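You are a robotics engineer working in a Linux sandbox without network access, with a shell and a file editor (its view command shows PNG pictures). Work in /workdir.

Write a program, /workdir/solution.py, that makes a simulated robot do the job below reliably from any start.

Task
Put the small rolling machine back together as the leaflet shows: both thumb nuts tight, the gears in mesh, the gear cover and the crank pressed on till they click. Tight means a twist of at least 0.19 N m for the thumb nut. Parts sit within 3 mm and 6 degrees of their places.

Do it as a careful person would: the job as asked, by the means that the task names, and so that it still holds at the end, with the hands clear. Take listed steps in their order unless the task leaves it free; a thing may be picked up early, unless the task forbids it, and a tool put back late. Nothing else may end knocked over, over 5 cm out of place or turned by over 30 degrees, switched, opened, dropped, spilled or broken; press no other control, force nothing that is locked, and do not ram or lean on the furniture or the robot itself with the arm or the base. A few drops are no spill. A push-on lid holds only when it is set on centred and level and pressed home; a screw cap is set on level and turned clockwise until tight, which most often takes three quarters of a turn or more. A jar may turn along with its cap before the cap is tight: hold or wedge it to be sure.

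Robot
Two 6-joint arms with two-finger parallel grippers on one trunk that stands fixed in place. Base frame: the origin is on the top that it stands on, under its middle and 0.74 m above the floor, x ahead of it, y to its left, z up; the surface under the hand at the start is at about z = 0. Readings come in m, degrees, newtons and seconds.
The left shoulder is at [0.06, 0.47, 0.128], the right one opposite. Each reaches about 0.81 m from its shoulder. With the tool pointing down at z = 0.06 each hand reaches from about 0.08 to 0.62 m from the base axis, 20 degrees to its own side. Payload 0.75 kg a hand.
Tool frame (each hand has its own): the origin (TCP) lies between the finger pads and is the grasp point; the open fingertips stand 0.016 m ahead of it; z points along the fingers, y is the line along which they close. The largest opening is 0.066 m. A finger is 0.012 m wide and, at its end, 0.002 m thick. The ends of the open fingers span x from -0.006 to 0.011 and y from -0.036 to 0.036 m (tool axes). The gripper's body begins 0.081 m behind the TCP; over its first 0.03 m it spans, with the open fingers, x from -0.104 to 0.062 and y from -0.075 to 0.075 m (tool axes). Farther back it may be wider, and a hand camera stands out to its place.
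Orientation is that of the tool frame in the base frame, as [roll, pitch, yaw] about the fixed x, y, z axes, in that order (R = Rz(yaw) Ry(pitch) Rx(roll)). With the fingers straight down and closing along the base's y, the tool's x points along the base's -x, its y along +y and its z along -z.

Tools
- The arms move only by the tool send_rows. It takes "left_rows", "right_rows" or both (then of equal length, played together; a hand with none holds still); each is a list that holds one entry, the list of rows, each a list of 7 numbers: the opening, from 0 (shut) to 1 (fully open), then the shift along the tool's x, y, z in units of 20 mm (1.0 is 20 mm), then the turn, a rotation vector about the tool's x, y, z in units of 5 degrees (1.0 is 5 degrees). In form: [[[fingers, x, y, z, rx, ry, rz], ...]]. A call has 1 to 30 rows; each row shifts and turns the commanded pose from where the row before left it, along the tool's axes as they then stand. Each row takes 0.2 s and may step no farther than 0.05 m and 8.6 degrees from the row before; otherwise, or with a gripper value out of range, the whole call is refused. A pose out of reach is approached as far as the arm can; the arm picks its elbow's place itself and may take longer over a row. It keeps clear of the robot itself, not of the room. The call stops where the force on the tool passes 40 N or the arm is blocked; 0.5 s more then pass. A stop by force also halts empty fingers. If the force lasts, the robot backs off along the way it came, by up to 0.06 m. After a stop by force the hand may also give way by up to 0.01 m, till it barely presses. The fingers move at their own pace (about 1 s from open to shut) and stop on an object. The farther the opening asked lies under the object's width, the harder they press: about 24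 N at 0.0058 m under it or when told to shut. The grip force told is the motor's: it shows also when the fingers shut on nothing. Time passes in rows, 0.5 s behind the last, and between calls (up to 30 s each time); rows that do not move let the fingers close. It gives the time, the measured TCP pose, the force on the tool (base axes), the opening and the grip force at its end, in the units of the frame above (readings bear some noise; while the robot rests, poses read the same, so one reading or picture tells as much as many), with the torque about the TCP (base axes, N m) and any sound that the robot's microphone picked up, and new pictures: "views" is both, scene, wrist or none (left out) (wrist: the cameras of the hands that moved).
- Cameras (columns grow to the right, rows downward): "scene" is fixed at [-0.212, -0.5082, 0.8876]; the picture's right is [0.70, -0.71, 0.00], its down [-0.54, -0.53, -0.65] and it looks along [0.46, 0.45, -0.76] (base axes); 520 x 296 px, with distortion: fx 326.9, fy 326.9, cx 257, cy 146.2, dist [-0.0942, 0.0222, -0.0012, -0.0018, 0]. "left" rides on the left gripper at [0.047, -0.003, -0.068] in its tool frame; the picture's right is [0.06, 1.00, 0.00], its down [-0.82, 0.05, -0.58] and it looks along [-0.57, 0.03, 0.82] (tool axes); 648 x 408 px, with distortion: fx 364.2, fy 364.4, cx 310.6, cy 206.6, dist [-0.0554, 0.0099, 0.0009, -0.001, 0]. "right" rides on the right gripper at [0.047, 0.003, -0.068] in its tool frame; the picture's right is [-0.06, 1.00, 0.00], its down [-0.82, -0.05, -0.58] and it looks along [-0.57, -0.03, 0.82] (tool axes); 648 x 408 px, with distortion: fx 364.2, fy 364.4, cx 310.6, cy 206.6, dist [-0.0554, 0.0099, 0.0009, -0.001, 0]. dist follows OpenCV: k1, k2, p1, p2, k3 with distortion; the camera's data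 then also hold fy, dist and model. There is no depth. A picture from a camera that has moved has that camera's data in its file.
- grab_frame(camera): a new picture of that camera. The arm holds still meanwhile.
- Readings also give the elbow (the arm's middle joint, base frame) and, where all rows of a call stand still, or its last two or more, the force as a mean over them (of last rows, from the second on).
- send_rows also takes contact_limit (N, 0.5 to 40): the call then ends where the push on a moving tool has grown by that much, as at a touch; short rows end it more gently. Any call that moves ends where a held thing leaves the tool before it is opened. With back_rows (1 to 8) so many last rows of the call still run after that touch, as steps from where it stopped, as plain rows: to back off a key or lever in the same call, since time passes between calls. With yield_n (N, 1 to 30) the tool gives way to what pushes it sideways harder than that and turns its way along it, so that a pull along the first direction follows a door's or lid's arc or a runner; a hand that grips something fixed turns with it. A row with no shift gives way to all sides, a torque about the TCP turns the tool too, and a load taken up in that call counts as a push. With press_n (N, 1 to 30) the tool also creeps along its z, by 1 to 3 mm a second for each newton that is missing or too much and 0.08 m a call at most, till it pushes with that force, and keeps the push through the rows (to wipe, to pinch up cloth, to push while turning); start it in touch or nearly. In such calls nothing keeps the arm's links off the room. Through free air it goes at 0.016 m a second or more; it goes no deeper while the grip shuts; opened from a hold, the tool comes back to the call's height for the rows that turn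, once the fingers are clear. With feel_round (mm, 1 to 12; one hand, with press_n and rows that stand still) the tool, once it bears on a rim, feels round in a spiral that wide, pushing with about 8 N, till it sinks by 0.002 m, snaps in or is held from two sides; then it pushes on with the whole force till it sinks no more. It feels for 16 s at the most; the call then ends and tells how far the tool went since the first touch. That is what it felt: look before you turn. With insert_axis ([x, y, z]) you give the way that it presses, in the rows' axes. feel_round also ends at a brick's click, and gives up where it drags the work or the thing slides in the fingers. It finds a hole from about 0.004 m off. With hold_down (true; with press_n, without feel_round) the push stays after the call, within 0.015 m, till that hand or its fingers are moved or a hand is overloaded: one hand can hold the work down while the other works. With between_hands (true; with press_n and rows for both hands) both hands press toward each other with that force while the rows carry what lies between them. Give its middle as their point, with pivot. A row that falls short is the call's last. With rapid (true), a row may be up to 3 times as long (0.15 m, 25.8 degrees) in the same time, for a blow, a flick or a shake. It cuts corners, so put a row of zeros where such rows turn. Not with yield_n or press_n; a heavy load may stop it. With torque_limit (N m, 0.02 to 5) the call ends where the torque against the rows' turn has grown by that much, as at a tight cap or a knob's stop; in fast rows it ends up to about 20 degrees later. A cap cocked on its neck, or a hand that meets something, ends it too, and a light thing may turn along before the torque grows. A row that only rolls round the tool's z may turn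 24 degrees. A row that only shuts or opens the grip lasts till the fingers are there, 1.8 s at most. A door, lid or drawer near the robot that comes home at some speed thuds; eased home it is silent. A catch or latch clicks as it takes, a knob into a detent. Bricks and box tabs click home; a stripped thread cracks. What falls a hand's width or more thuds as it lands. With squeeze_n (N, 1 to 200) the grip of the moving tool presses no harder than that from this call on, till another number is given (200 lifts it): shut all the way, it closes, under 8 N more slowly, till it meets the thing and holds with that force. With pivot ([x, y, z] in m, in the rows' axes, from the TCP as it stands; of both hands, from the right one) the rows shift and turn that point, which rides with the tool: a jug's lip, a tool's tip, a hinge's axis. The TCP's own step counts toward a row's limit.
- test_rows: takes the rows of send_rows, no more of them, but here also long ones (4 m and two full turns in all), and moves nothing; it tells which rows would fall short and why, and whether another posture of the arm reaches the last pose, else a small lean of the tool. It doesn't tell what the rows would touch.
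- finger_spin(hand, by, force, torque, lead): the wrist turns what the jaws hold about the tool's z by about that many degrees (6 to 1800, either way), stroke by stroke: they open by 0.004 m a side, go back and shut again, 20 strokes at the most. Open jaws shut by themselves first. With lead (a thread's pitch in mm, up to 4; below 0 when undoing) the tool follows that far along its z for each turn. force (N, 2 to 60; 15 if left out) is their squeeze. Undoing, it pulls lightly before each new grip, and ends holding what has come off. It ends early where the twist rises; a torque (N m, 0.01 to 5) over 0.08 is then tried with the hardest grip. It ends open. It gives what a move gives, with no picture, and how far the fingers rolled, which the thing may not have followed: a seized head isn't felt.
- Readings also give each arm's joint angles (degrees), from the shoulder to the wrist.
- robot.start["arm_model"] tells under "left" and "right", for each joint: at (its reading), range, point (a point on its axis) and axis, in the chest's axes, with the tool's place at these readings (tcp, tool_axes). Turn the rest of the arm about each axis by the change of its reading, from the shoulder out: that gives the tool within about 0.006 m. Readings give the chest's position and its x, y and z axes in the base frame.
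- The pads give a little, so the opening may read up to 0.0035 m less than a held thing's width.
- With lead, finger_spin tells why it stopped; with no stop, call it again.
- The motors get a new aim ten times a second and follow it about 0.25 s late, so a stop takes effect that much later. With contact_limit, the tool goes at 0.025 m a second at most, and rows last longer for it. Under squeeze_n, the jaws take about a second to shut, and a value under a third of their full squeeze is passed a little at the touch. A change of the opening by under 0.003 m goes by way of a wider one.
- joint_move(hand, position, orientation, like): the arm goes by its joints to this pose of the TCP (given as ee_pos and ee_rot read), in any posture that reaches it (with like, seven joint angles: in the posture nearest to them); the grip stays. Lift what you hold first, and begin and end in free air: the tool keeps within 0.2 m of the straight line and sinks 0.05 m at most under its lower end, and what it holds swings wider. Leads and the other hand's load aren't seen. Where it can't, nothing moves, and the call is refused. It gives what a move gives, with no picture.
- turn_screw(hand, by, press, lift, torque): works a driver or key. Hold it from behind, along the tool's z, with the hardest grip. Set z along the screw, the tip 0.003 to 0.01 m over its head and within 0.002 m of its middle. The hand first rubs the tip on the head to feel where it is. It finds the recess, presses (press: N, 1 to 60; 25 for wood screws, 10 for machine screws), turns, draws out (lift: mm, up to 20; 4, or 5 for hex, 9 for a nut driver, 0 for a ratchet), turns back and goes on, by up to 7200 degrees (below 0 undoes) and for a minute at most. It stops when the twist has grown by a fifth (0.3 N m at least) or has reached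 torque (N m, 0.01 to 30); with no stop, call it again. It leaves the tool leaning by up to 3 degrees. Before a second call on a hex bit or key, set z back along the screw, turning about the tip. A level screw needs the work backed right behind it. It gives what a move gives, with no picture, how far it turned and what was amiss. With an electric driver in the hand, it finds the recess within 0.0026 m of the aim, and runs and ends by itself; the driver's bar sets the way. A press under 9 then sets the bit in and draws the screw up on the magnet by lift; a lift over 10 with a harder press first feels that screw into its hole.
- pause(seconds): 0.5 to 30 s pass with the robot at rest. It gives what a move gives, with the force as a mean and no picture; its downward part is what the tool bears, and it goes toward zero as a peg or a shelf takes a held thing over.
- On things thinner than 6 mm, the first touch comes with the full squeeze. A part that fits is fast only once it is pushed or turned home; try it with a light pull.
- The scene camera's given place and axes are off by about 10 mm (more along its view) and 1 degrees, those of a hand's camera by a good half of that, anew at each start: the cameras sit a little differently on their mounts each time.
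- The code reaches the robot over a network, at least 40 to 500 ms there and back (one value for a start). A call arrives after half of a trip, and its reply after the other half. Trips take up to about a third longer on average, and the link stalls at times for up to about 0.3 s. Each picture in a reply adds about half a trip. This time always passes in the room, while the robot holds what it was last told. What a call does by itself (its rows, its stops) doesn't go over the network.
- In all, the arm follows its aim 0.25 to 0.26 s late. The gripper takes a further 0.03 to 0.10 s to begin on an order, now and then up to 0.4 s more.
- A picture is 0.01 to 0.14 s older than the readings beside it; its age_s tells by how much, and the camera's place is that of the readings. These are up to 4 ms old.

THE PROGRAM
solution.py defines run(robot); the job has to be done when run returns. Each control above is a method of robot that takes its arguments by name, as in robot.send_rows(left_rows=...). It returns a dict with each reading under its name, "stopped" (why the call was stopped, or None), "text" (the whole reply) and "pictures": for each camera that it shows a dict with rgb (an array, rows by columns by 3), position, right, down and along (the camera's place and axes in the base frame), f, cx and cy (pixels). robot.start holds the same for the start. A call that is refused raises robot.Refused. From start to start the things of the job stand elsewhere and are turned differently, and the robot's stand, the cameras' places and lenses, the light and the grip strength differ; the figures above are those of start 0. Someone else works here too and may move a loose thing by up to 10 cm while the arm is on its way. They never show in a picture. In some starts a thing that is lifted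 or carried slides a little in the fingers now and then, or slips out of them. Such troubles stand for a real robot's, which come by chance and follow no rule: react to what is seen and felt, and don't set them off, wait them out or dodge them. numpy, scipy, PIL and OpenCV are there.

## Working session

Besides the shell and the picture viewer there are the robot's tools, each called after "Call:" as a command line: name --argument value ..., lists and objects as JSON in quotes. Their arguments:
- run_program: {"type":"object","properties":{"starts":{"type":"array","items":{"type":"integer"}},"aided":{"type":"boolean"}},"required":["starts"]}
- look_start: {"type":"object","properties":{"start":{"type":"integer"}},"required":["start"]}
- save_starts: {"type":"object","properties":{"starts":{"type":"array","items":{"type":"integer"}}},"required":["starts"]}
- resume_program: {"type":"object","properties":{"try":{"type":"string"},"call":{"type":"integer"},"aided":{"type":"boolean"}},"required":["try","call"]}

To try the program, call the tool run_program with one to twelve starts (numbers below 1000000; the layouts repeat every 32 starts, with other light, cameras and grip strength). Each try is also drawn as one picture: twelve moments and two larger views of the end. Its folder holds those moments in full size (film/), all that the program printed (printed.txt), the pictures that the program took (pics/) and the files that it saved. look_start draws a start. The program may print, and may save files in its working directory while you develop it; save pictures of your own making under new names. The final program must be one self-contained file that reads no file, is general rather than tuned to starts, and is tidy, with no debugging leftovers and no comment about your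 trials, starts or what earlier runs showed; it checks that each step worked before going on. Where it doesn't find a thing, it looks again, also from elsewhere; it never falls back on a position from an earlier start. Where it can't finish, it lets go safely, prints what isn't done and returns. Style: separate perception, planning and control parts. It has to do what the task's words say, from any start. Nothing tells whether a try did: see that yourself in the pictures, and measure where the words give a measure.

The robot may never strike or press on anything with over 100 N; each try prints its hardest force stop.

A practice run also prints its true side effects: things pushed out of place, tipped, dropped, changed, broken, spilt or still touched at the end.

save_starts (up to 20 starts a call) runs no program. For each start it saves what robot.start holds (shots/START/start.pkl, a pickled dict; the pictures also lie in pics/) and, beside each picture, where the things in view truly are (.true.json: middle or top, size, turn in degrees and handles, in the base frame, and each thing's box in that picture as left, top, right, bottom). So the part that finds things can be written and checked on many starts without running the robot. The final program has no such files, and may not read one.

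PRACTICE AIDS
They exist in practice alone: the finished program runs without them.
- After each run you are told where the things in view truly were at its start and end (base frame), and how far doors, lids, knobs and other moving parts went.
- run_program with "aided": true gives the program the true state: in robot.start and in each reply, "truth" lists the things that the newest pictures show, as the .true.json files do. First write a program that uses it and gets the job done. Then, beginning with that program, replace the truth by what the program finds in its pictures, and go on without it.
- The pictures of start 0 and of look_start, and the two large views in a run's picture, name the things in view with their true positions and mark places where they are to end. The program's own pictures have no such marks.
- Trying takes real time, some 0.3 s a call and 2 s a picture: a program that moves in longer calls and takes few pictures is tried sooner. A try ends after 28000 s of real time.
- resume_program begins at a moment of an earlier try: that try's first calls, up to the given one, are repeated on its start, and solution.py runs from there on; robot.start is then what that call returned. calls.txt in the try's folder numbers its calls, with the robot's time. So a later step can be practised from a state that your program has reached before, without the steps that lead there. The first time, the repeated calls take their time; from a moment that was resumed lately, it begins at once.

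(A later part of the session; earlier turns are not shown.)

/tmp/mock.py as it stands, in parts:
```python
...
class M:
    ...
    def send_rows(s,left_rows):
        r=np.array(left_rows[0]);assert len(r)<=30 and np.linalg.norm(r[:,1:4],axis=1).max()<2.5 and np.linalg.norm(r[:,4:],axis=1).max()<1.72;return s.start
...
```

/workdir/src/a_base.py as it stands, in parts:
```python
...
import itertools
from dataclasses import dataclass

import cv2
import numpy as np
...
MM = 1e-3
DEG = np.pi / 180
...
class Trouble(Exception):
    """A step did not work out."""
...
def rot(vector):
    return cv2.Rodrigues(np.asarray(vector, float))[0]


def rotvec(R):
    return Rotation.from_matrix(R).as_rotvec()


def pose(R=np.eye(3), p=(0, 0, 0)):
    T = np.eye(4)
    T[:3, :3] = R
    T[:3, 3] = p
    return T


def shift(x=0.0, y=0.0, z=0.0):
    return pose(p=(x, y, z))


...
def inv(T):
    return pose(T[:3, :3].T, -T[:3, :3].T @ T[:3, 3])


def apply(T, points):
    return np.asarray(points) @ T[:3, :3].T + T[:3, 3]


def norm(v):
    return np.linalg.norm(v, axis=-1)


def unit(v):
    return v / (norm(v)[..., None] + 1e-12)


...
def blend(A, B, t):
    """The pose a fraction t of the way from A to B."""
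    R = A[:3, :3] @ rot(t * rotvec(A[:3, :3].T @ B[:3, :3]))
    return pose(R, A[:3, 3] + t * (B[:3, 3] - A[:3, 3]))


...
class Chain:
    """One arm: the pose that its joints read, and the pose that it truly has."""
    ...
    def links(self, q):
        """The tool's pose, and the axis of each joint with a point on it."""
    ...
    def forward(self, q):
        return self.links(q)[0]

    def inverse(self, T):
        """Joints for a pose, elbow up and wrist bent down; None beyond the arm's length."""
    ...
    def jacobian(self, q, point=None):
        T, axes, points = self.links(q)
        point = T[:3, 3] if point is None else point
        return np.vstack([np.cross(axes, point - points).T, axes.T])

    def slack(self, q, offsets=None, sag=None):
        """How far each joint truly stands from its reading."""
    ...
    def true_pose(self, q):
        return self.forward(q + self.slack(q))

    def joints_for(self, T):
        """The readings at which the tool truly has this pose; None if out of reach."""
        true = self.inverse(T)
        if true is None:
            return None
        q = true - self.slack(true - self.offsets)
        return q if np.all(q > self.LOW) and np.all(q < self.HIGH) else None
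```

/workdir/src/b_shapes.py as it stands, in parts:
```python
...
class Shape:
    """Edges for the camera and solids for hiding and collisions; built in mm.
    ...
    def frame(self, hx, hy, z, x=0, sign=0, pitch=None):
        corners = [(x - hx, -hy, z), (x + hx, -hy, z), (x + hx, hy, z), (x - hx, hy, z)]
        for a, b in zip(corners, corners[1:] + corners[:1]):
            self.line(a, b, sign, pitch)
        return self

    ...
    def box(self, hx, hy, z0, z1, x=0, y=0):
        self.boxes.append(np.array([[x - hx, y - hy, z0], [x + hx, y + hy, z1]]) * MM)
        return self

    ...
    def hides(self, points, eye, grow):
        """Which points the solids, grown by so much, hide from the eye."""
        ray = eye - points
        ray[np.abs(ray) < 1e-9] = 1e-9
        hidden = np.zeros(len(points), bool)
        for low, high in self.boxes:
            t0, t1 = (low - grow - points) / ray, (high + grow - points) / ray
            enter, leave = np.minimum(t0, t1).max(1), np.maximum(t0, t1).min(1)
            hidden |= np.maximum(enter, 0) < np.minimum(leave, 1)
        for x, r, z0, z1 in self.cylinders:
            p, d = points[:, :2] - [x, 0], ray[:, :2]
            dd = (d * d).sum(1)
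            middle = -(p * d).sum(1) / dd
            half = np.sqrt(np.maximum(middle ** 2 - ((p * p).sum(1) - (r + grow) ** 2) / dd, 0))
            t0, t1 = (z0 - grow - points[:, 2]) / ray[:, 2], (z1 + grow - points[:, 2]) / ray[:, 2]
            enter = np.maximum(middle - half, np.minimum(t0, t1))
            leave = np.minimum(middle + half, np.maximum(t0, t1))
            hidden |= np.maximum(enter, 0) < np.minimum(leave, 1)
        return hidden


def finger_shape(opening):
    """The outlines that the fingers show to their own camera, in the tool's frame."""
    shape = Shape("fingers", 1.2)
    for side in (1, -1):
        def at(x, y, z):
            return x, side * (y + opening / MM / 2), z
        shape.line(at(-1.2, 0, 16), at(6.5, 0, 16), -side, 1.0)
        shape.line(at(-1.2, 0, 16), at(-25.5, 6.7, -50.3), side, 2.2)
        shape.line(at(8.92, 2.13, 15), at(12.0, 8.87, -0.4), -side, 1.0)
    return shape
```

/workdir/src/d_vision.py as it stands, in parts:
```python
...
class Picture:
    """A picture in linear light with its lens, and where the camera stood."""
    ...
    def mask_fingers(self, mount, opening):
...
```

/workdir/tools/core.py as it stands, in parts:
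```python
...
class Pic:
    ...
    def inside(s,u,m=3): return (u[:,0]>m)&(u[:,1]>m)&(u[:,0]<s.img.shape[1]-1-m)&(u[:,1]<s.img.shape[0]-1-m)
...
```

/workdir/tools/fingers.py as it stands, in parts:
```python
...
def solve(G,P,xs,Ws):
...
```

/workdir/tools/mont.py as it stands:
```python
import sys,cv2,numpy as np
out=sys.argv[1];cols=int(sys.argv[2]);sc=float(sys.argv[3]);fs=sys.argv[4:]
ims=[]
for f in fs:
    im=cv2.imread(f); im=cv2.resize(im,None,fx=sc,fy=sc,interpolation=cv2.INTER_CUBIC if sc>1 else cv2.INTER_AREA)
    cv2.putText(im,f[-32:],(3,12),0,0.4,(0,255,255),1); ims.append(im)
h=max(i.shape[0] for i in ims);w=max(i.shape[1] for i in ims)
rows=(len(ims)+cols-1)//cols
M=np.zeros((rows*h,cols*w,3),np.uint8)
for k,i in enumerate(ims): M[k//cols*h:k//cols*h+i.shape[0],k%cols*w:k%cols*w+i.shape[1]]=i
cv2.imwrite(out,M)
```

View /workdir/start0/pics/000_scene.png

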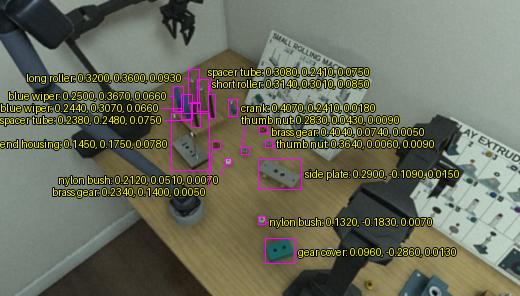

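```bash
cd /workdir; ls runs/004_start0/pics | head -60; ls v | head -80; python -c "
import pickle
d=pickle.load(open('shots/0/start.pkl','rb'));print(d.keys());print(d['text'][:1500])"
```

```text
000_left.json
000_left.png
000_right.json
000_right.png
000_scene.json
000_scene.png
002_left.json
002_left.png
003_left.json
003_left.png
005_left.json
005_left.png
006_left.json
006_left.png
007_left.json
007_left.png
009_left.json
009_left.png
011_left.json
011_left.png
013_left.json
013_left.png
014_left.json
014_left.png
015_left.json
015_left.png
018_right.json
018_right.png
019_right.json
019_right.png
021_scene.json
021_scene.png
a.png
b.png
fing.pkl
hous.pkl
lay0.png
lay1.png
dict_keys(['stopped', 'text', 'clock', 'left_ee_pos', 'left_ee_rot', 'left_contact_force', 'left_wrist_torque', 'left_opening', 'left_grasp_force', 'left_joint angles', 'left_elbow', 'right_ee_pos', 'right_ee_rot', 'right_contact_force', 'right_wrist_torque', 'right_opening', 'right_grasp_force', 'right_joint angles', 'right_elbow', 'chest position', 'chest axes', 'pictures', 'arm_model'])
clock: 0.0
left_ee_pos: [0.3493, 0.4266, 0.2634]
left_ee_rot: [179.7, -1.1, 180.0]
left_contact_force: [-0.4, -0.3, 0.5]
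left_wrist_torque: [0.02, -0.02, 0.0]
left_opening: 0.0659
left_grasp_force: 0.0
left_joint angles: [8.6, -11.6, 0.0, 96.1, -0.1, 96.7, 8.5]
left_elbow: [0.058, 0.4699, 0.4339]
right_ee_pos: [0.395, -0.4704, 0.2022]
right_ee_rot: [179.9, -1.1, -179.9]
right_contact_force: [-0.4, 1.0, 1.1]
right_wrist_torque: [-0.03, 0.0, 0.0]
right_opening: 0.0659
right_grasp_force: 0.0
right_joint angles: [-0.1, -3.7, 0.0, 99.3, 0.1, 85.5, -0.3]
right_elbow: [0.0998, -0.4699, 0.4309]
chest position: [-0.0001, 0.0001, 0.1278]
chest axes: [[1.0, 0.0, 0.0], [0.0, 1.0, 0.0], [0.0, 0.0, 1.0]]
```

```bash
cd /workdir; python tools/mont.py v/a.png 2 1.0 runs/004_start0/pics/{002,003,005,006,007,009}_left.png;  python tools/mont.py v/b.png 2 1.0 runs/004_start0/pics/{011,013,014,015}_left.png runs/004_start0/pics/{018,019}_right.png
```

```text
(no output)
```

View /workdir/v/a.png

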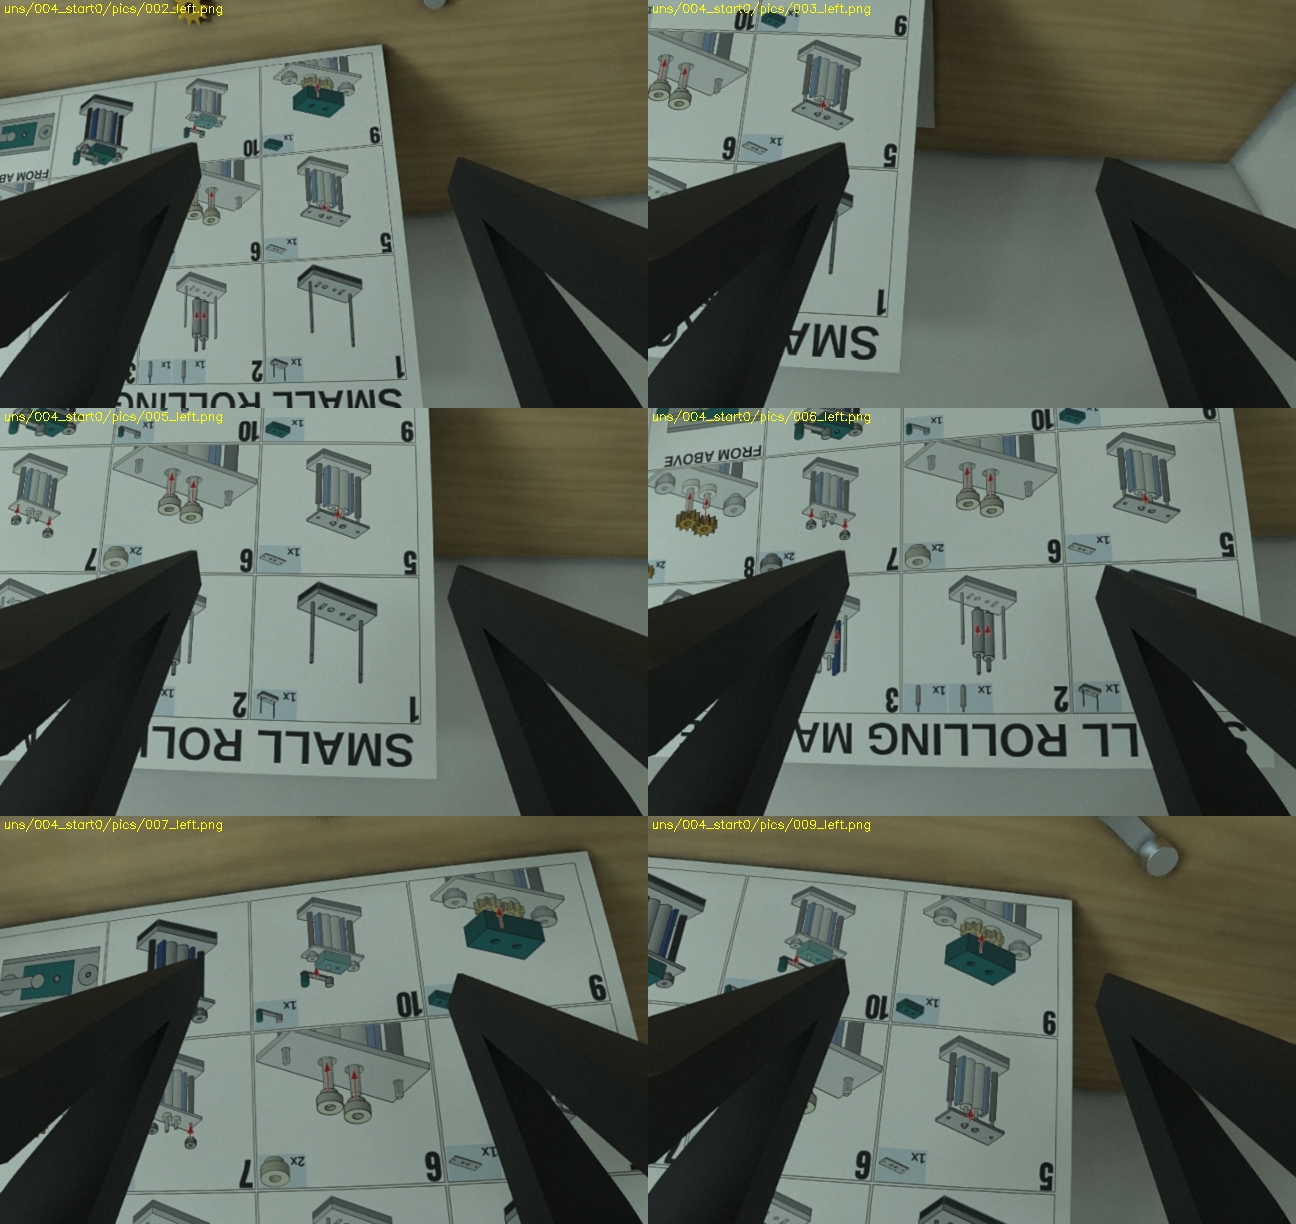

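View /workdir/v/b.png

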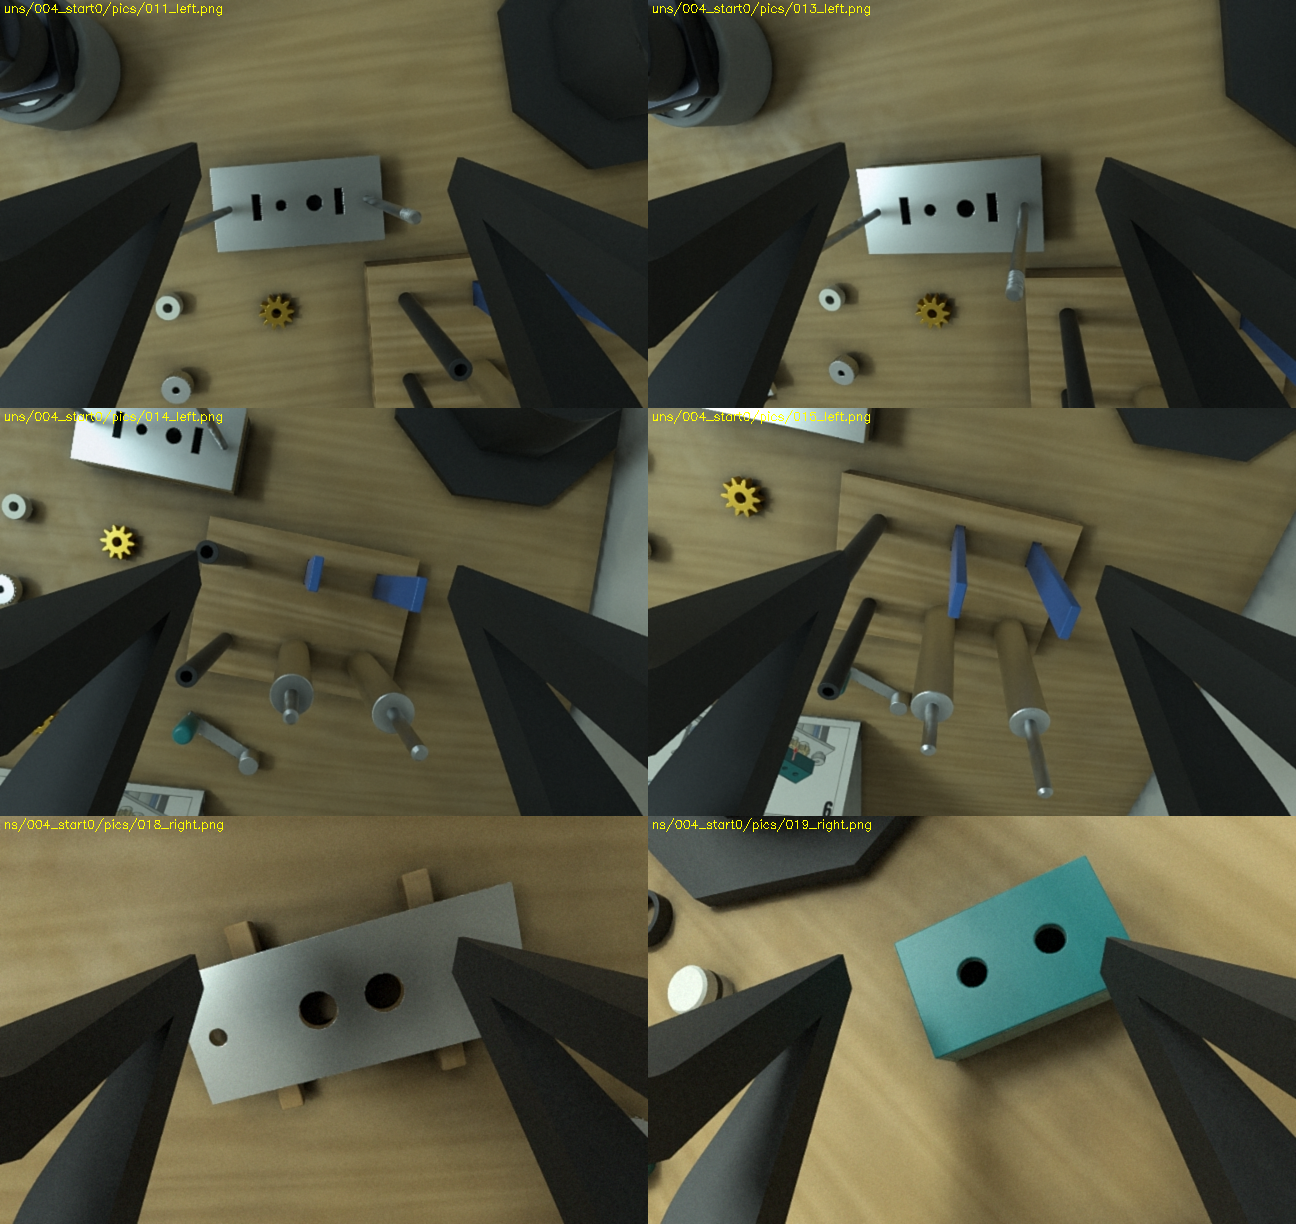

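```bash
cd /workdir; python - <<'E'
import pickle,json,numpy as np
d=pickle.load(open('shots/0/start.pkl','rb'));print(json.dumps(d['arm_model']['left'])[:1500])
for k,p in d['pictures'].items():print(k,{a:(b if a!='rgb' else b.shape) for a,b in p.items()})
E
tail -5 runs/004_start0/calls.txt | cut -c1-300; cat runs/004_start0/printed.txt | tail -30 | cut -c1-400; ls runs/004_start0
```

```text
{"at": [8.58, -11.65, 0.0, 96.06, -0.1, 96.73, 8.53], "range": [[-175.0, 175.0], [-104.0, 70.0], [0.0, 0.0], [2.0, 178.0], [-175.0, 175.0], [-105.0, 126.0], [-175.0, 175.0]], "point": [[0.06, 0.47, -0.048], [0.06, 0.47, 0.0], [0.06, 0.47, 0.0], [0.0578, 0.4703, 0.3059], [0.2546, 0.4406, 0.3253], [0.353, 0.4258, 0.3351], [0.351, 0.4263, 0.2304]], "axis": [[0.0, 0.0, -1.0], [0.1492, 0.9888, 0.0], [0.0, 0.0, 0.0], [0.1492, 0.9888, 0.0], [-0.9841, 0.1485, -0.0973], [0.149, 0.9888, 0.0017], [0.0195, -0.0046, 0.9998]], "slides": [false, false, false, false, false, false, false], "tcp": [0.3492, 0.4267, 0.1354], "tool_axes": [[-0.9998, -0.0001, 0.0187], [0.0, 1.0, 0.0046], [-0.0187, 0.0046, -0.9998]]}
scene {'position': array([-0.212 , -0.5082,  0.8876]), 'right': array([ 0.7004, -0.7138,  0.    ]), 'down': array([-0.5428, -0.5326, -0.6493]), 'along': array([ 0.4635,  0.4548, -0.7605]), 'f': 326.9, 'cx': 257.0, 'cy': 146.2, 'fy': 326.9, 'dist': array([-0.0942,  0.0222, -0.0012, -0.0018,  0.    ]), 'model': 'radial', 'age_s': 0.096, 'rgb': (296, 520, 3)}
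right {'position': array([ 0.3489, -0.467 ,  0.2716]), 'right': array([5.660e-02, 9.984e-01, 9.000e-04]), 'down': array([ 0.828 , -0.0475,  0.5588]), 'along': array([ 0.558 , -0.0309, -0.8293]), 'f': 364.2, 'cx': 310.6, 'cy': 206.6, 'fy': 364.4, 'dist': array([-0.0554,  0.0099,  0.0009, -0.001 ,  0.    ]), 'model': 'radial', 'age_s': 0.105, 'rgb': (408, 648, 3)}
left {'position': array([0.3028, 0.424 , 0.3324]), 'right': array([-0.0602,  0.9982,  0.0066]), 'down': array([0.8277, 0.0461, 0.5593]), 'along': array([ 0.558 ,  0.0392, -0.829 ]), 'f': 364.2, 'cx': 310.6, 'cy': 206.6, 'fy': 364.4, 'dist': array([-0.0554,  0.0099,  0.0009, -0.001 ,  0.    ]), 'model': 'radial', 'age_s': 0.092, 'rgb': (408, 648, 3)}
12 22.1 s send_rows
13 24.4 s send_rows
14 26.9 s send_rows
15 29.4 s send_rows
16 29.7 s grab_frame
clock: 12.1
left_ee_pos: [0.4088, 0.1571, 0.1742]
left_ee_rot: [178.9, 11.8, 180.0]
left_contact_force: [3.1, -2.6, -0.2]
left_wrist_torque: [0.02, 0.02, -0.04]
left_opening: 0.0659
left_grasp_force: 0.0
left_joint angles: [45.8, 16.7, 0.0, 78.8, -9.5, 77.2, 47.4]
left_elbow: [0.1601, 0.3668, 0.3981]
right_ee_pos: [0.3948, -0.4703, 0.2024]
right_ee_rot: [179.9, -1.2, -179.9]
right_contact_force: [0.2, 0.0, -0.3]
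right_wrist_torque: [-0.03, -0.03, -0.02]
right_opening: 0.0659
right_grasp_force: 0.1
right_joint angles: [-0.1, -3.7, 0.0, 99.2, 0.1, 85.7, -0.3]
right_elbow: [0.0998, -0.4699, 0.4309]
left joints allow a turn about the tool's z of: [220.0, -120.0]
chest position: [-0.0001, 0.0001, 0.1278]
chest axes: [[1.0, 0.0, 0.0], [0.0, 1.0, 0.0], [0.0, 0.0, 1.0]]
left t 14.2 cmd [0.3 0.2 0.3] err mm [ 1.7  7.  -9.8] deg [1.2968 0.6068 0.5932] F [-0.4, 0.6, -1.5] q [47.6, 1.8, 0.0, 75.9, -0.4, 103.7, 48.1] wall 12.1
left t 16.5 cmd [0.1341 0.1858 0.2275] err mm [ 1.5465  6.6015 -2.7445] deg [ 0.7172 -0.9499  1.4254] F [0.6, 0.1, 0.8] q [60.0, -1.9, 0.0, 98.2, 22.3, 104.6, 46.0] wall 14.0
left t 18.0 cmd [0.1138 0.2266 0.1919] err mm [-0.4362  4.4577 -2.6233] deg [ 0.9384 -0.7933  0.4251] F [0.3, -1.6, 0.7] q [59.3, -18.2, 0.0, 119.6, 22.4, 86.4, 37.8] wall 15.4
left t 20.2 cmd [0.2586 0.3    0.2478] err mm [-3.2872  6.4    -1.0853] deg [ 0.4406 -0.1847  0.7607] F [-1.7, 1.7, -1.4] q [29.4, -4.9, 0.0, 96.8, 14.7, 112.9, 33.0] wall 17.9
STOP stopped in row 5 (left hand): the arm was blocked (upper arm on something outside); the commanded pose is now the measured one
left t 22.1 cmd [0.2008 0.3    0.2181] err mm [ 3.4796  8.7    -1.8203] deg [0.6748 1.5505 1.5288] F [-0.2, 0.7, -1.2] q [44.3, -23.7, 0.0, 116.0, 4.2, 92.9, 45.8] wall 20.1
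right t 24.4 cmd [ 0.3 -0.3  0.2] err mm [ 0.2 -2.1 -2.8] deg [-0.4    -0.0007  0.2   ] F [0.2, -1.0, -0.2] q [35.2, -11.9, 0.0, 109.0, -0.3, 83.2, 35.0] wall 21.7
right t 26.9 cmd [ 0.2803 -0.1142  0.0882] err mm [ 2.0663 -5.1057 -2.8923] deg [-0.763  -0.4207 -0.0087] F [-2.0, -2.4, 0.0] q [47.4, 25.6, 0.0, 85.9, 21.8, 85.8, 41.6] wall 24.4
right t 29.4 cmd [ 0.1079 -0.2756  0.0697] err mm [ 4.8525 -0.1798 -3.8271] deg [-1.1081 -0.7466 -0.3872] F [1.1, 2.6, -0.7] q [63.1, 13.1, 0.0, 121.0, 11.8, 93.4, 15.3] wall 26.8
taken dict_keys(['stopped', 'text', 'taken', 'truth', 'pictures'])
calls.txt
film
film.png
log.pkl
pics
printed.txt
solution.py
```

```bash
cd /workdir; python tools/mont.py v/a.png 3 1.0 shots/{1,2,3,5,8,12,22,24,26}/pics/000_scene.png
```

```text
(no output)
```

View /workdir/v/a.png

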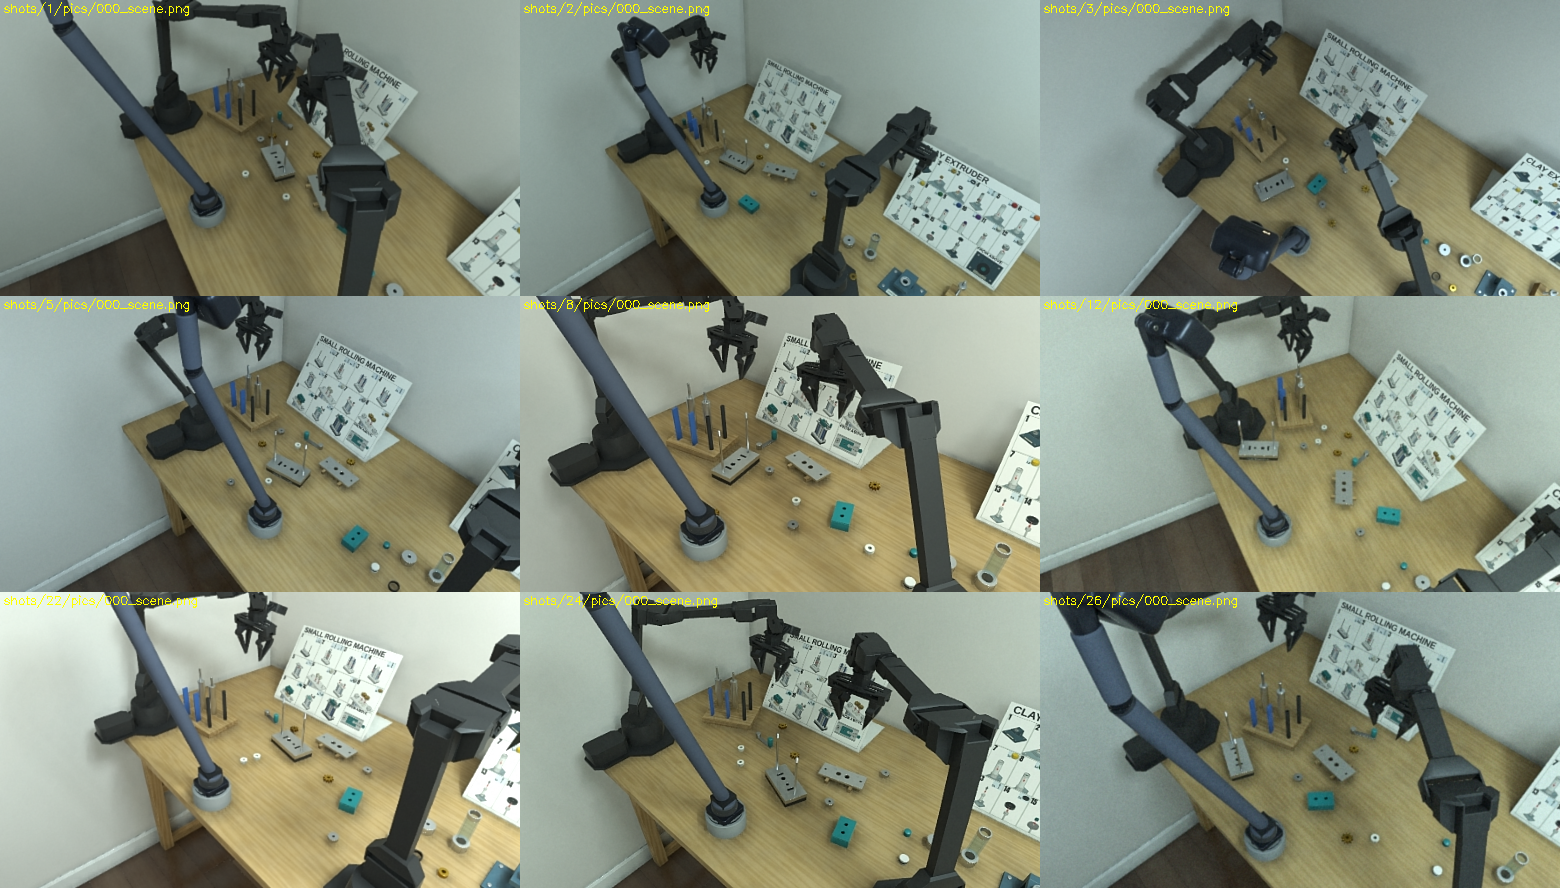

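```bash
cd /workdir; python - <<'E'
s=open('src/b_shapes.py').read()
s=s.replace('''        return hidden


def finger_shape''','''        return hidden

    def distance(self, points):
        """How far points are from the solids; below 0 inside."""
        gaps = []
        if self.boxes:
            low, high = np.array(self.boxes).transpose(1, 0, 2)[:, :, None]
            gaps.append(np.maximum(low - points, points - high))
        for x, r, z0, z1 in self.cylinders:
            side = np.hypot(points[:, 0] - x, points[:, 1]) - r
            gaps.append(np.c_[side, np.minimum(side, 0), np.maximum(z0 - points[:, 2], points[:, 2] - z1)][None])
        gaps = np.concatenate(gaps)
        outside = np.maximum(gaps, 0)
        return (np.sqrt(np.einsum("snk,snk->sn", outside, outside)) + np.minimum(gaps.max(2), 0)).min(0)

    @cached_property
    def corners(self):
        points = [np.array(list(itertools.product(*box.T))) for box in self.boxes]
        a = np.arange(8) * np.pi / 4
        points += [np.c_[x + r * np.cos(a), r * np.sin(a), z + 0 * a] for x, r, *ends in self.cylinders for z in ends]
        return np.vstack(points)

    @cached_property
    def skin(self):
        """Points all over the solids."""
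        def steps(a, b, pitch):
            return np.linspace(a, b, int((b - a) / pitch) + 2)
        points = []
        for low, high in self.boxes:
            pitch = max(6 * MM, norm(high - low) / 18)
            grid = np.array(list(itertools.product(*(steps(a, b, pitch) for a, b in zip(low, high)))))
            points.append(grid[np.any(np.isclose(grid, low) | np.isclose(grid, high), 1)])
        for x, r, z0, z1 in self.cylinders:
            pitch = max(6 * MM, r / 2)
            a, z = (v.ravel() for v in np.meshgrid(steps(0, 2 * np.pi, pitch / r)[1:], steps(z0, z1, pitch)))
            points += [np.c_[x + r * np.cos(a), r * np.sin(a), z], [[x, 0, z1]]]
        return np.vstack(points)


@dataclass(eq=False)
class Thing:
    shape: Shape
    pose: np.ndarray


@lru_cache(None)
def hand_shape(gap):
    """The room that a hand takes with its fingers so many mm apart, in the tool's frame."""
    shape = Shape("hand")
    slices = [(16, 12, -2, 9.5, 3.5), (12, 8, -4, 10.5, 5.3), (8, 0, -7, 12, 8.7), (0, -10, -11, 14, 13),
              (-10, -22, -15, 17, 19), (-22, -36, -21, 30, 32), (-36, -81, -35, 40, 45)]
    for front, back, x0, x1, thick in slices:
        inner = max(0.0, (16 - front) * 0.1)
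        for side in (-1, 1):
            shape.box((x1 - x0) / 2, (thick - inner) / 2, back, front, (x0 + x1) / 2, side * (gap + thick + inner) / 2)
    shape.box(26, 25, -100, -57, 53).box(86, 78, -114, -78, -21).box(88, 48, -165, -114, -22)
    return shape


def finger_shape''')
open('src/b_shapes.py','w').write(s)
s=open('src/a_base.py').read()
s=s.replace("from dataclasses import dataclass\n","from dataclasses import dataclass\nfrom functools import cached_property, lru_cache\n")
open('src/a_base.py','w').write(s)
E
cat > src/g_plan.py <<'E'


# ---------------------------------------------------------------------------
# Planning: free room, routes and views
# ---------------------------------------------------------------------------

DOWN = np.diag([-1.0, 1.0, -1.0])
WALL_Y = 0.565


def tool_frame(p, yaw, tilt=0.0):
    """A tool with level closing line; a tilt above 0 swings its camera up and its tips away from it."""
    return pose(rot(yaw * Z) @ DOWN @ rot(-tilt * Y), p)


class Space:
    """The room that is free for an arm with a given opening and load."""

    def __init__(self, chain, things, opening, load=None):
        self.chain, self.hand, self.load = chain, hand_shape(round(opening / MM)), load
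        self.points = np.vstack([apply(thing.pose, thing.shape.skin) for thing in things])
        self.tall = self.points[self.points[:, 2] > 0.06]

    def hand_gap(self, T):
        """The least distance of the hand and its load from the things."""
        local = apply(inv(T), self.points)
        local = local[np.einsum("nk,nk->n", local, local) < 0.24 ** 2]
        if not len(local):
            return 0.05
        near = local[np.all((local > [-0.135, -0.105, -0.19]) & (local < [0.105, 0.105, 0.045]), 1)]
        gap = self.hand.distance(near).min() if len(near) else 0.05
        if self.load:
            gap = min(gap, self.load.shape.distance(apply(inv(self.load.pose), local)).min())
        return min(gap, 0.025)

    def gap(self, q, table=True):
        """The least distance of arm, hand and load from things, wall and table."""
        T, axes, joints = self.chain.links(q + self.chain.slack(q))
        corners = apply(T, self.hand.corners)
        body = corners[self.hand.corners[:, 2] < -0.015]
        if self.load:
            corners = np.vstack([corners, apply(T @ self.load.pose, self.load.shape.corners)])
        shoulder, _, elbow, wrist = joints[:4]
        crook = shoulder + rot(-0.195 * axes[1]) @ (elbow - shoulder)
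        gaps = [self.hand_gap(T), (corners if table else body)[:, 2].min(), WALL_Y - corners[:, 1].max(),
                WALL_Y - 0.03 - max(crook[1], wrist[1]) + 0.015]
        for a, b, radius in ((shoulder, crook, 0.035), (elbow, wrist, 0.035), (wrist, T[:3, 3] - 0.15 * T[:3, 2], 0.04)):
            t = np.clip((self.tall - a) @ (b - a) / norm(b - a) ** 2, 0, 1)
            gaps.append(norm(self.tall - a - t[:, None] * (b - a)).min() - radius)
        return min(gaps)

    def line(self, A, B, step=0.012):
        """Joints along a straight move of the tool, or None where it leaves the arm's reach."""
        n = int(max(norm(B[:3, 3] - A[:3, 3]) / step, norm(rotvec(A[:3, :3].T @ B[:3, :3])) / (6 * DEG))) + 1
        path = [self.chain.joints_for(blend(A, B, (i + 1) / n)) for i in range(n)]
        if any(q is None for q in path) or (n > 1 and np.abs(np.diff(path, axis=0)).max() > 40 * DEG):
            return None
        return path

    def sweep_is_free(self, a, b, margin, ends):
        """Whether a move by the joints keeps the margin; near the route's ends less will do."""
        n = int(np.abs((b - a) * [0.5, 0.5, 0.45, 0.25, 0.25, 0.12]).sum() / 0.022) + 2
        for i in np.argsort(np.arange(n) * 0.618 % 1):
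            q = a + (b - a) * (i + 0.5) / n
            T = self.chain.true_pose(q)
            wanted = min([margin] + [gap - MM + 0.12 * norm(T[:3, 3] - p) for p, gap in ends])
            if self.gap(q) < wanted:
                return False
        return True

    def route(self, start, goal, margin=0.014):
        """Joint waypoints from start to goal: straight if that is free, else over the things."""
        A, B = self.chain.true_pose(start), self.chain.true_pose(goal)
        ends = [(A[:3, 3], self.gap(start)), (B[:3, 3], self.gap(goal))]
        known = {}

        def free(a, b):
            key = (a.tobytes(), b.tobytes())
            if key not in known:
                known[key] = self.sweep_is_free(a, b, margin, ends)
            return known[key]

        def ways_out(q, T):
            inward = unit((self.chain.shoulder - T[:3, 3]) * [1, 1, 0])
            ways = [(0.0, [q])]
            for rise, back in itertools.product((0.03, 0.07, 0.12, 0.18, 0.25), (0.0, 0.06, -0.06, 0.14)):
                first = self.chain.joints_for(shift(z=min(rise, 0.03)) @ T)
                top = self.chain.joints_for(pose(p=rise * Z + back * inward) @ T)
                if top is not None and np.abs(top - q).max() < 80 * DEG:
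                    ways.append((rise + abs(back), [q] + ([] if first is None else [first]) + [top]))
            for raised in (15 * DEG, 30 * DEG):
                for top in (q - raised * np.eye(6)[1], q - raised * np.eye(6)[2]):
                    if np.all(top > self.chain.LOW):
                        ways.append((0.05 + 0.45 * raised, [q, top]))
            return ways

        pairs = sorted(itertools.product(ways_out(start, A), ways_out(goal, B)), key=lambda p: p[0][0] + p[1][0])
        for (_, out), (_, home) in pairs:
            legs = [*zip(out, out[1:]), *zip(home, home[1:]), (out[-1], home[-1])]
            if all(free(a, b) for a, b in legs):
                return (out + home[::-1])[1:]
        return None


def strain(q):
    """A cost that grows as joints near their limits and the wrist twists."""
    room = np.minimum(q - Chain.LOW, Chain.HIGH - q)
    return np.sum(np.maximum(0, 1 - room / (12 * DEG)) ** 2) + 0.15 * q[3] ** 2 + 0.05 * q[5] ** 2


def view_joints(space, mount, target, distance, bearing, slant, roll=0.0, high=14 * DEG):
    """Joints that show a target so far above the picture's middle, from a bearing and a slant off the vertical."""
    towards = -np.array([np.sin(slant) * np.cos(bearing), np.sin(slant) * np.sin(bearing), np.cos(slant)])
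    heading = yaw_to(target - distance * towards - space.chain.shoulder) + roll
    ahead = np.array([np.cos(heading), np.sin(heading), 0])
    right = unit(np.cross(ahead, towards))
    R = np.c_[right, np.cross(towards, right), towards] @ rot(-high * X)
    return space.chain.joints_for(pose(R, target - distance * towards) @ inv(mount))


def yaw_to(v):
    return np.arctan2(v[1], v[0])
E
cat > src/i_arm.py <<'E'


# ---------------------------------------------------------------------------
# Control: one arm
# ---------------------------------------------------------------------------

FULL_OPENING = 0.066


class Arm:
    """Moves an arm by its joints, allowing for their friction, and takes its pictures."""

    PLAY = np.array([0.33, 0.5, 0.4, 0.1, 0.15, 0.35]) * DEG

    def __init__(self, robot, side):
        self.robot, self.side = robot, side
        shoulder = np.add(robot.start["chest position"], robot.start["arm_model"][side]["point"][1])
        self.chain = Chain(side, shoulder)
        self.read(robot.start)
        self.mount = inv(self.chain.forward(self.q)) @ Picture(robot.start["pictures"][side]).pose
        self.aim, self.sense, self.grip = self.q, np.zeros(6), 1.0
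        self.home, self.load = self.q, None

    def read(self, reply):
        self.reply = reply
        R = Rotation.from_euler("xyz", reply[self.side + "_ee_rot"], degrees=True).as_matrix()
        rough = np.delete(reply[self.side + "_joint angles"], 2) * DEG
        q = self.chain.inverse(pose(R, reply[self.side + "_ee_pos"]))
        self.q = q if q is not None and np.abs(q - rough).max() < DEG else rough
        self.opening = reply[self.side + "_opening"]
        self.force = np.array(reply[self.side + "_contact_force"])

    @property
    def tool(self):
        return self.chain.true_pose(self.q)

    def rows_along(self, aims, pace):
        rows, last = [], self.aim
        for q in aims:
            n = 1
            while True:
                poses = [self.chain.forward(last + (q - last) * i / n) for i in range(n + 1)]
                steps = [inv(A) @ B for A, B in zip(poses, poses[1:])]
                steps = np.array([np.r_[D[:3, 3], rotvec(D[:3, :3])] for D in steps])
                excess = max(norm(steps[:, :3]).max() / pace, norm(steps[:, 3:]).max() / (8.3 * DEG))
                if excess <= 1:
                    break
                n = max(n + 1, int(n * excess))
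            for i, step in enumerate(steps):
                row = np.r_[self.grip, step[:3] / 0.02, step[3:] / (5 * DEG)]
                rows.append((row.tolist(), last + (q - last) * (i + 1) / n))
            last = q
        return rows

    def send(self, aims, pace=0.04, **options):
        """Send the joints through these aims; tells why the arm stopped, if it did."""
        rows = self.rows_along(aims, pace)
        for first in range(0, len(rows), 30):
            batch = rows[first:first + 30]
            self.read(self.robot.send_rows(**{self.side + "_rows": [[row for row, _ in batch]]}, **options))
            self.aim = batch[-1][1]
            if self.reply["stopped"] or "commanded pose is now" in self.reply["text"]:
                self.aim, self.sense = self.q, np.zeros(6)
                return self.reply["stopped"] or "out of reach"
        return None

    def follow(self, path, **options):
        """Go through joint readings, with the aim ahead of each joint by its friction."""
        lead = np.clip(self.aim - self.q - self.sense * self.PLAY, -1.5 * DEG, 1.5 * DEG)
        aims, last = [], self.q
        for q in path:
            moves = np.abs(q - last) > 0.02 * DEG
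            self.sense = np.where(moves, np.sign(q - last), self.sense)
            aims.append(q + lead + self.sense * self.PLAY)
            last = np.where(moves, q, last)
        return self.send(aims, **options)

    def nudge(self, step, **options):
        """Move some joints by a little, and leave the others stuck where they are."""
        sense = np.where(step != 0, np.sign(step), self.sense)
        aim = self.aim + step + 0.8 * (sense - self.sense) * self.PLAY
        self.sense = sense
        return self.send([aim], **options)

    def settle(self, T, tolerance=0.7 * MM, point=(0, 0, 0)):
        """Bring the tool to a pose close by; the wrist makes up for what the big joints miss."""
        goal = self.chain.joints_for(T)
        if goal is None:
            raise Trouble("a pose is out of reach")
        for _ in range(3):
            miss = goal - self.q
            miss[np.abs(miss) < np.array([0.2, 0.12, 0.2, 0.4, 0.4, 0.4]) * DEG] = 0
            if not miss.any():
                break
            self.nudge(0.85 * miss)
        self.steer(point, apply(T, point), tolerance)

    def steer(self, point, target, tolerance):
        """Bring a point of the tool over a target by the wrist's joints alone."""
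        for _ in range(6):
            here = apply(self.tool, point)
            miss = (target - here)[:2]
            if norm(miss) < tolerance:
                return
            J = self.chain.jacobian(self.q + self.chain.slack(self.q), here)[:2, 3:5]
            step = np.linalg.solve(J.T @ J + 0.02 ** 2 * np.eye(2), J.T @ miss)
            step[np.abs(step) * 0.2 < 0.4 * tolerance] = 0
            self.nudge(np.r_[0, 0, 0, np.clip(0.9 * step, -1.5 * DEG, 1.5 * DEG), 0])

    def set_fingers(self, opening, **options):
        self.grip = float(np.clip(opening / FULL_OPENING, 0, 1))
        self.send([self.aim] * 2, **options)

    def picture(self):
        self.send([self.aim], views="wrist")
        picture = Picture(self.reply["pictures"][self.side])
        picture.pose, picture.joints = self.tool @ self.mount, self.q
        picture.mask_fingers(self.mount, self.opening)
        return picture
E
cat > tools/build.py <<'E'
import sys,glob
parts=[open(f).read() for f in sorted(glob.glob('/workdir/src/*.py'))]
for extra in sys.argv[1:]: parts.append('\n\n'+open(f'/workdir/x/{extra}.py').read())
s=''.join(parts);compile(s,'solution.py','exec');open('/workdir/solution.py','w').write(s);print(len(s.splitlines()),'lines')
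E
mkdir -p x; cat > x/dev.py <<'E'
import pickle,time,os
np.set_printoptions(precision=2,suppress=True,linewidth=220)
LOGF=open('log.txt','w');T0=time.time()
def say(*a): print(*a,file=LOGF,flush=True)
class Tap:
    def __init__(s,robot): s.r=robot;s.start=robot.start;s.Refused=robot.Refused;s.n=0;s.truth=list(robot.start.get('truth',[]))
    def __getattr__(s,k):
        f=getattr(s.r,k)
        def g(**kw):
            d=f(**kw);s.n+=1
            if d.get('truth'): s.truth=d['truth']
            head=d['text'].split('\nclock:')[0] if not d['text'].startswith('clock') else ''
            extra=[l for l in d['text'].split('\n') if not l.startswith(('clock','left_','right_','chest','left joints','right joints'))]
            if extra: say('   #',s.n,k,' | '.join(extra)[:600])
            return d
        return g
def six(D): return np.r_[D[:3,3]/MM,rotvec(D[:3,:3])/DEG]
E
cat > x/e1.py <<'E'
def true_things(start):
    s=start; import json
    return json.load(open(f'/workdir/shots/{s}/pics/000_scene.true.json'))['things']
def run(robot):
    try: print(len(true_things(0)),os.getcwd())
    except Exception as e: print('noread',e,os.getcwd())
    print([t['name'] for t in robot.start['truth']])
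E
python tools/build.py dev e1
```

```text
878 lines
```

Call:
run_program --starts '[0]' --aided true

```text
start 0: the program ran to its end; ended at 0 s after 0 calls; force stops 0; side effects: none; picture: runs/009_start0/film.png
truly, at the start (base frame, m): end housing middle [0.145, 0.175, 0.078], turned 84.0 degrees; long roller middle [0.32, 0.36, 0.093], turned -96.0 degrees; short roller middle [0.314, 0.301, 0.085], turned -96.0 degrees; side plate middle [0.29, -0.109, 0.015], turned -80.0 degrees; blue wiper middle [0.25, 0.367, 0.066], turned -96.0 degrees; spacer tube middle [0.308, 0.241, 0.075], turned -96.0 degrees; nylon bush middle [0.212, 0.051, 0.007], turned -7.0 degrees; brass gear middle [0.234, 0.14, 0.005], turned -57.0 degrees; blue wiper middle [0.244, 0.307, 0.066], turned -96.0 degrees; spacer tube middle [0.238, 0.248, 0.075], turned -96.0 degrees; nylon bush middle [0.132, -0.183, 0.007], turned 45.0 degrees; brass gear middle [0.404, 0.074, 0.005], turned 48.0 degrees; thumb nut middle [0.283, 0.043, 0.009], turned -78.0 degrees; thumb nut middle [0.364, 0.006, 0.009], turned -44.0 degrees; gear cover middle [0.096, -0.286, 0.013], turned -27.0 degrees; crank middle [0.407, 0.241, 0.018], turned -120.0 degrees
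truly, at the end (base frame, m): end housing middle [0.145, 0.175, 0.078], turned 84.0 degrees; long roller middle [0.32, 0.36, 0.093], turned -96.0 degrees; short roller middle [0.314, 0.301, 0.085], turned -96.0 degrees; side plate middle [0.29, -0.109, 0.015], turned -80.0 degrees; blue wiper middle [0.25, 0.367, 0.066], turned -96.0 degrees; spacer tube middle [0.308, 0.241, 0.075], turned -96.0 degrees; nylon bush middle [0.212, 0.051, 0.007], turned -7.0 degrees; brass gear middle [0.234, 0.14, 0.005], turned -57.0 degrees; blue wiper middle [0.244, 0.307, 0.066], turned -96.0 degrees; spacer tube middle [0.238, 0.248, 0.075], turned -96.0 degrees; nylon bush middle [0.132, -0.183, 0.007], turned 45.0 degrees; brass gear middle [0.404, 0.074, 0.005], turned 48.0 degrees; thumb nut middle [0.283, 0.043, 0.009], turned -78.0 degrees; thumb nut middle [0.364, 0.006, 0.009], turned -44.0 degrees; gear cover middle [0.096, -0.286, 0.013], turned -27.0 degrees; crank middle [0.407, 0.241, 0.018], turned -120.0 degrees
16 /workdir/runs/009_start0
['end housing', 'long roller', 'short roller', 'side plate', 'blue wiper', 'spacer tube', 'nylon bush', 'brass gear', 'blue wiper', 'spacer tube', 'nylon bush', 'brass gear', 'thumb nut', 'thumb nut', 'gear cover', 'crank']
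```

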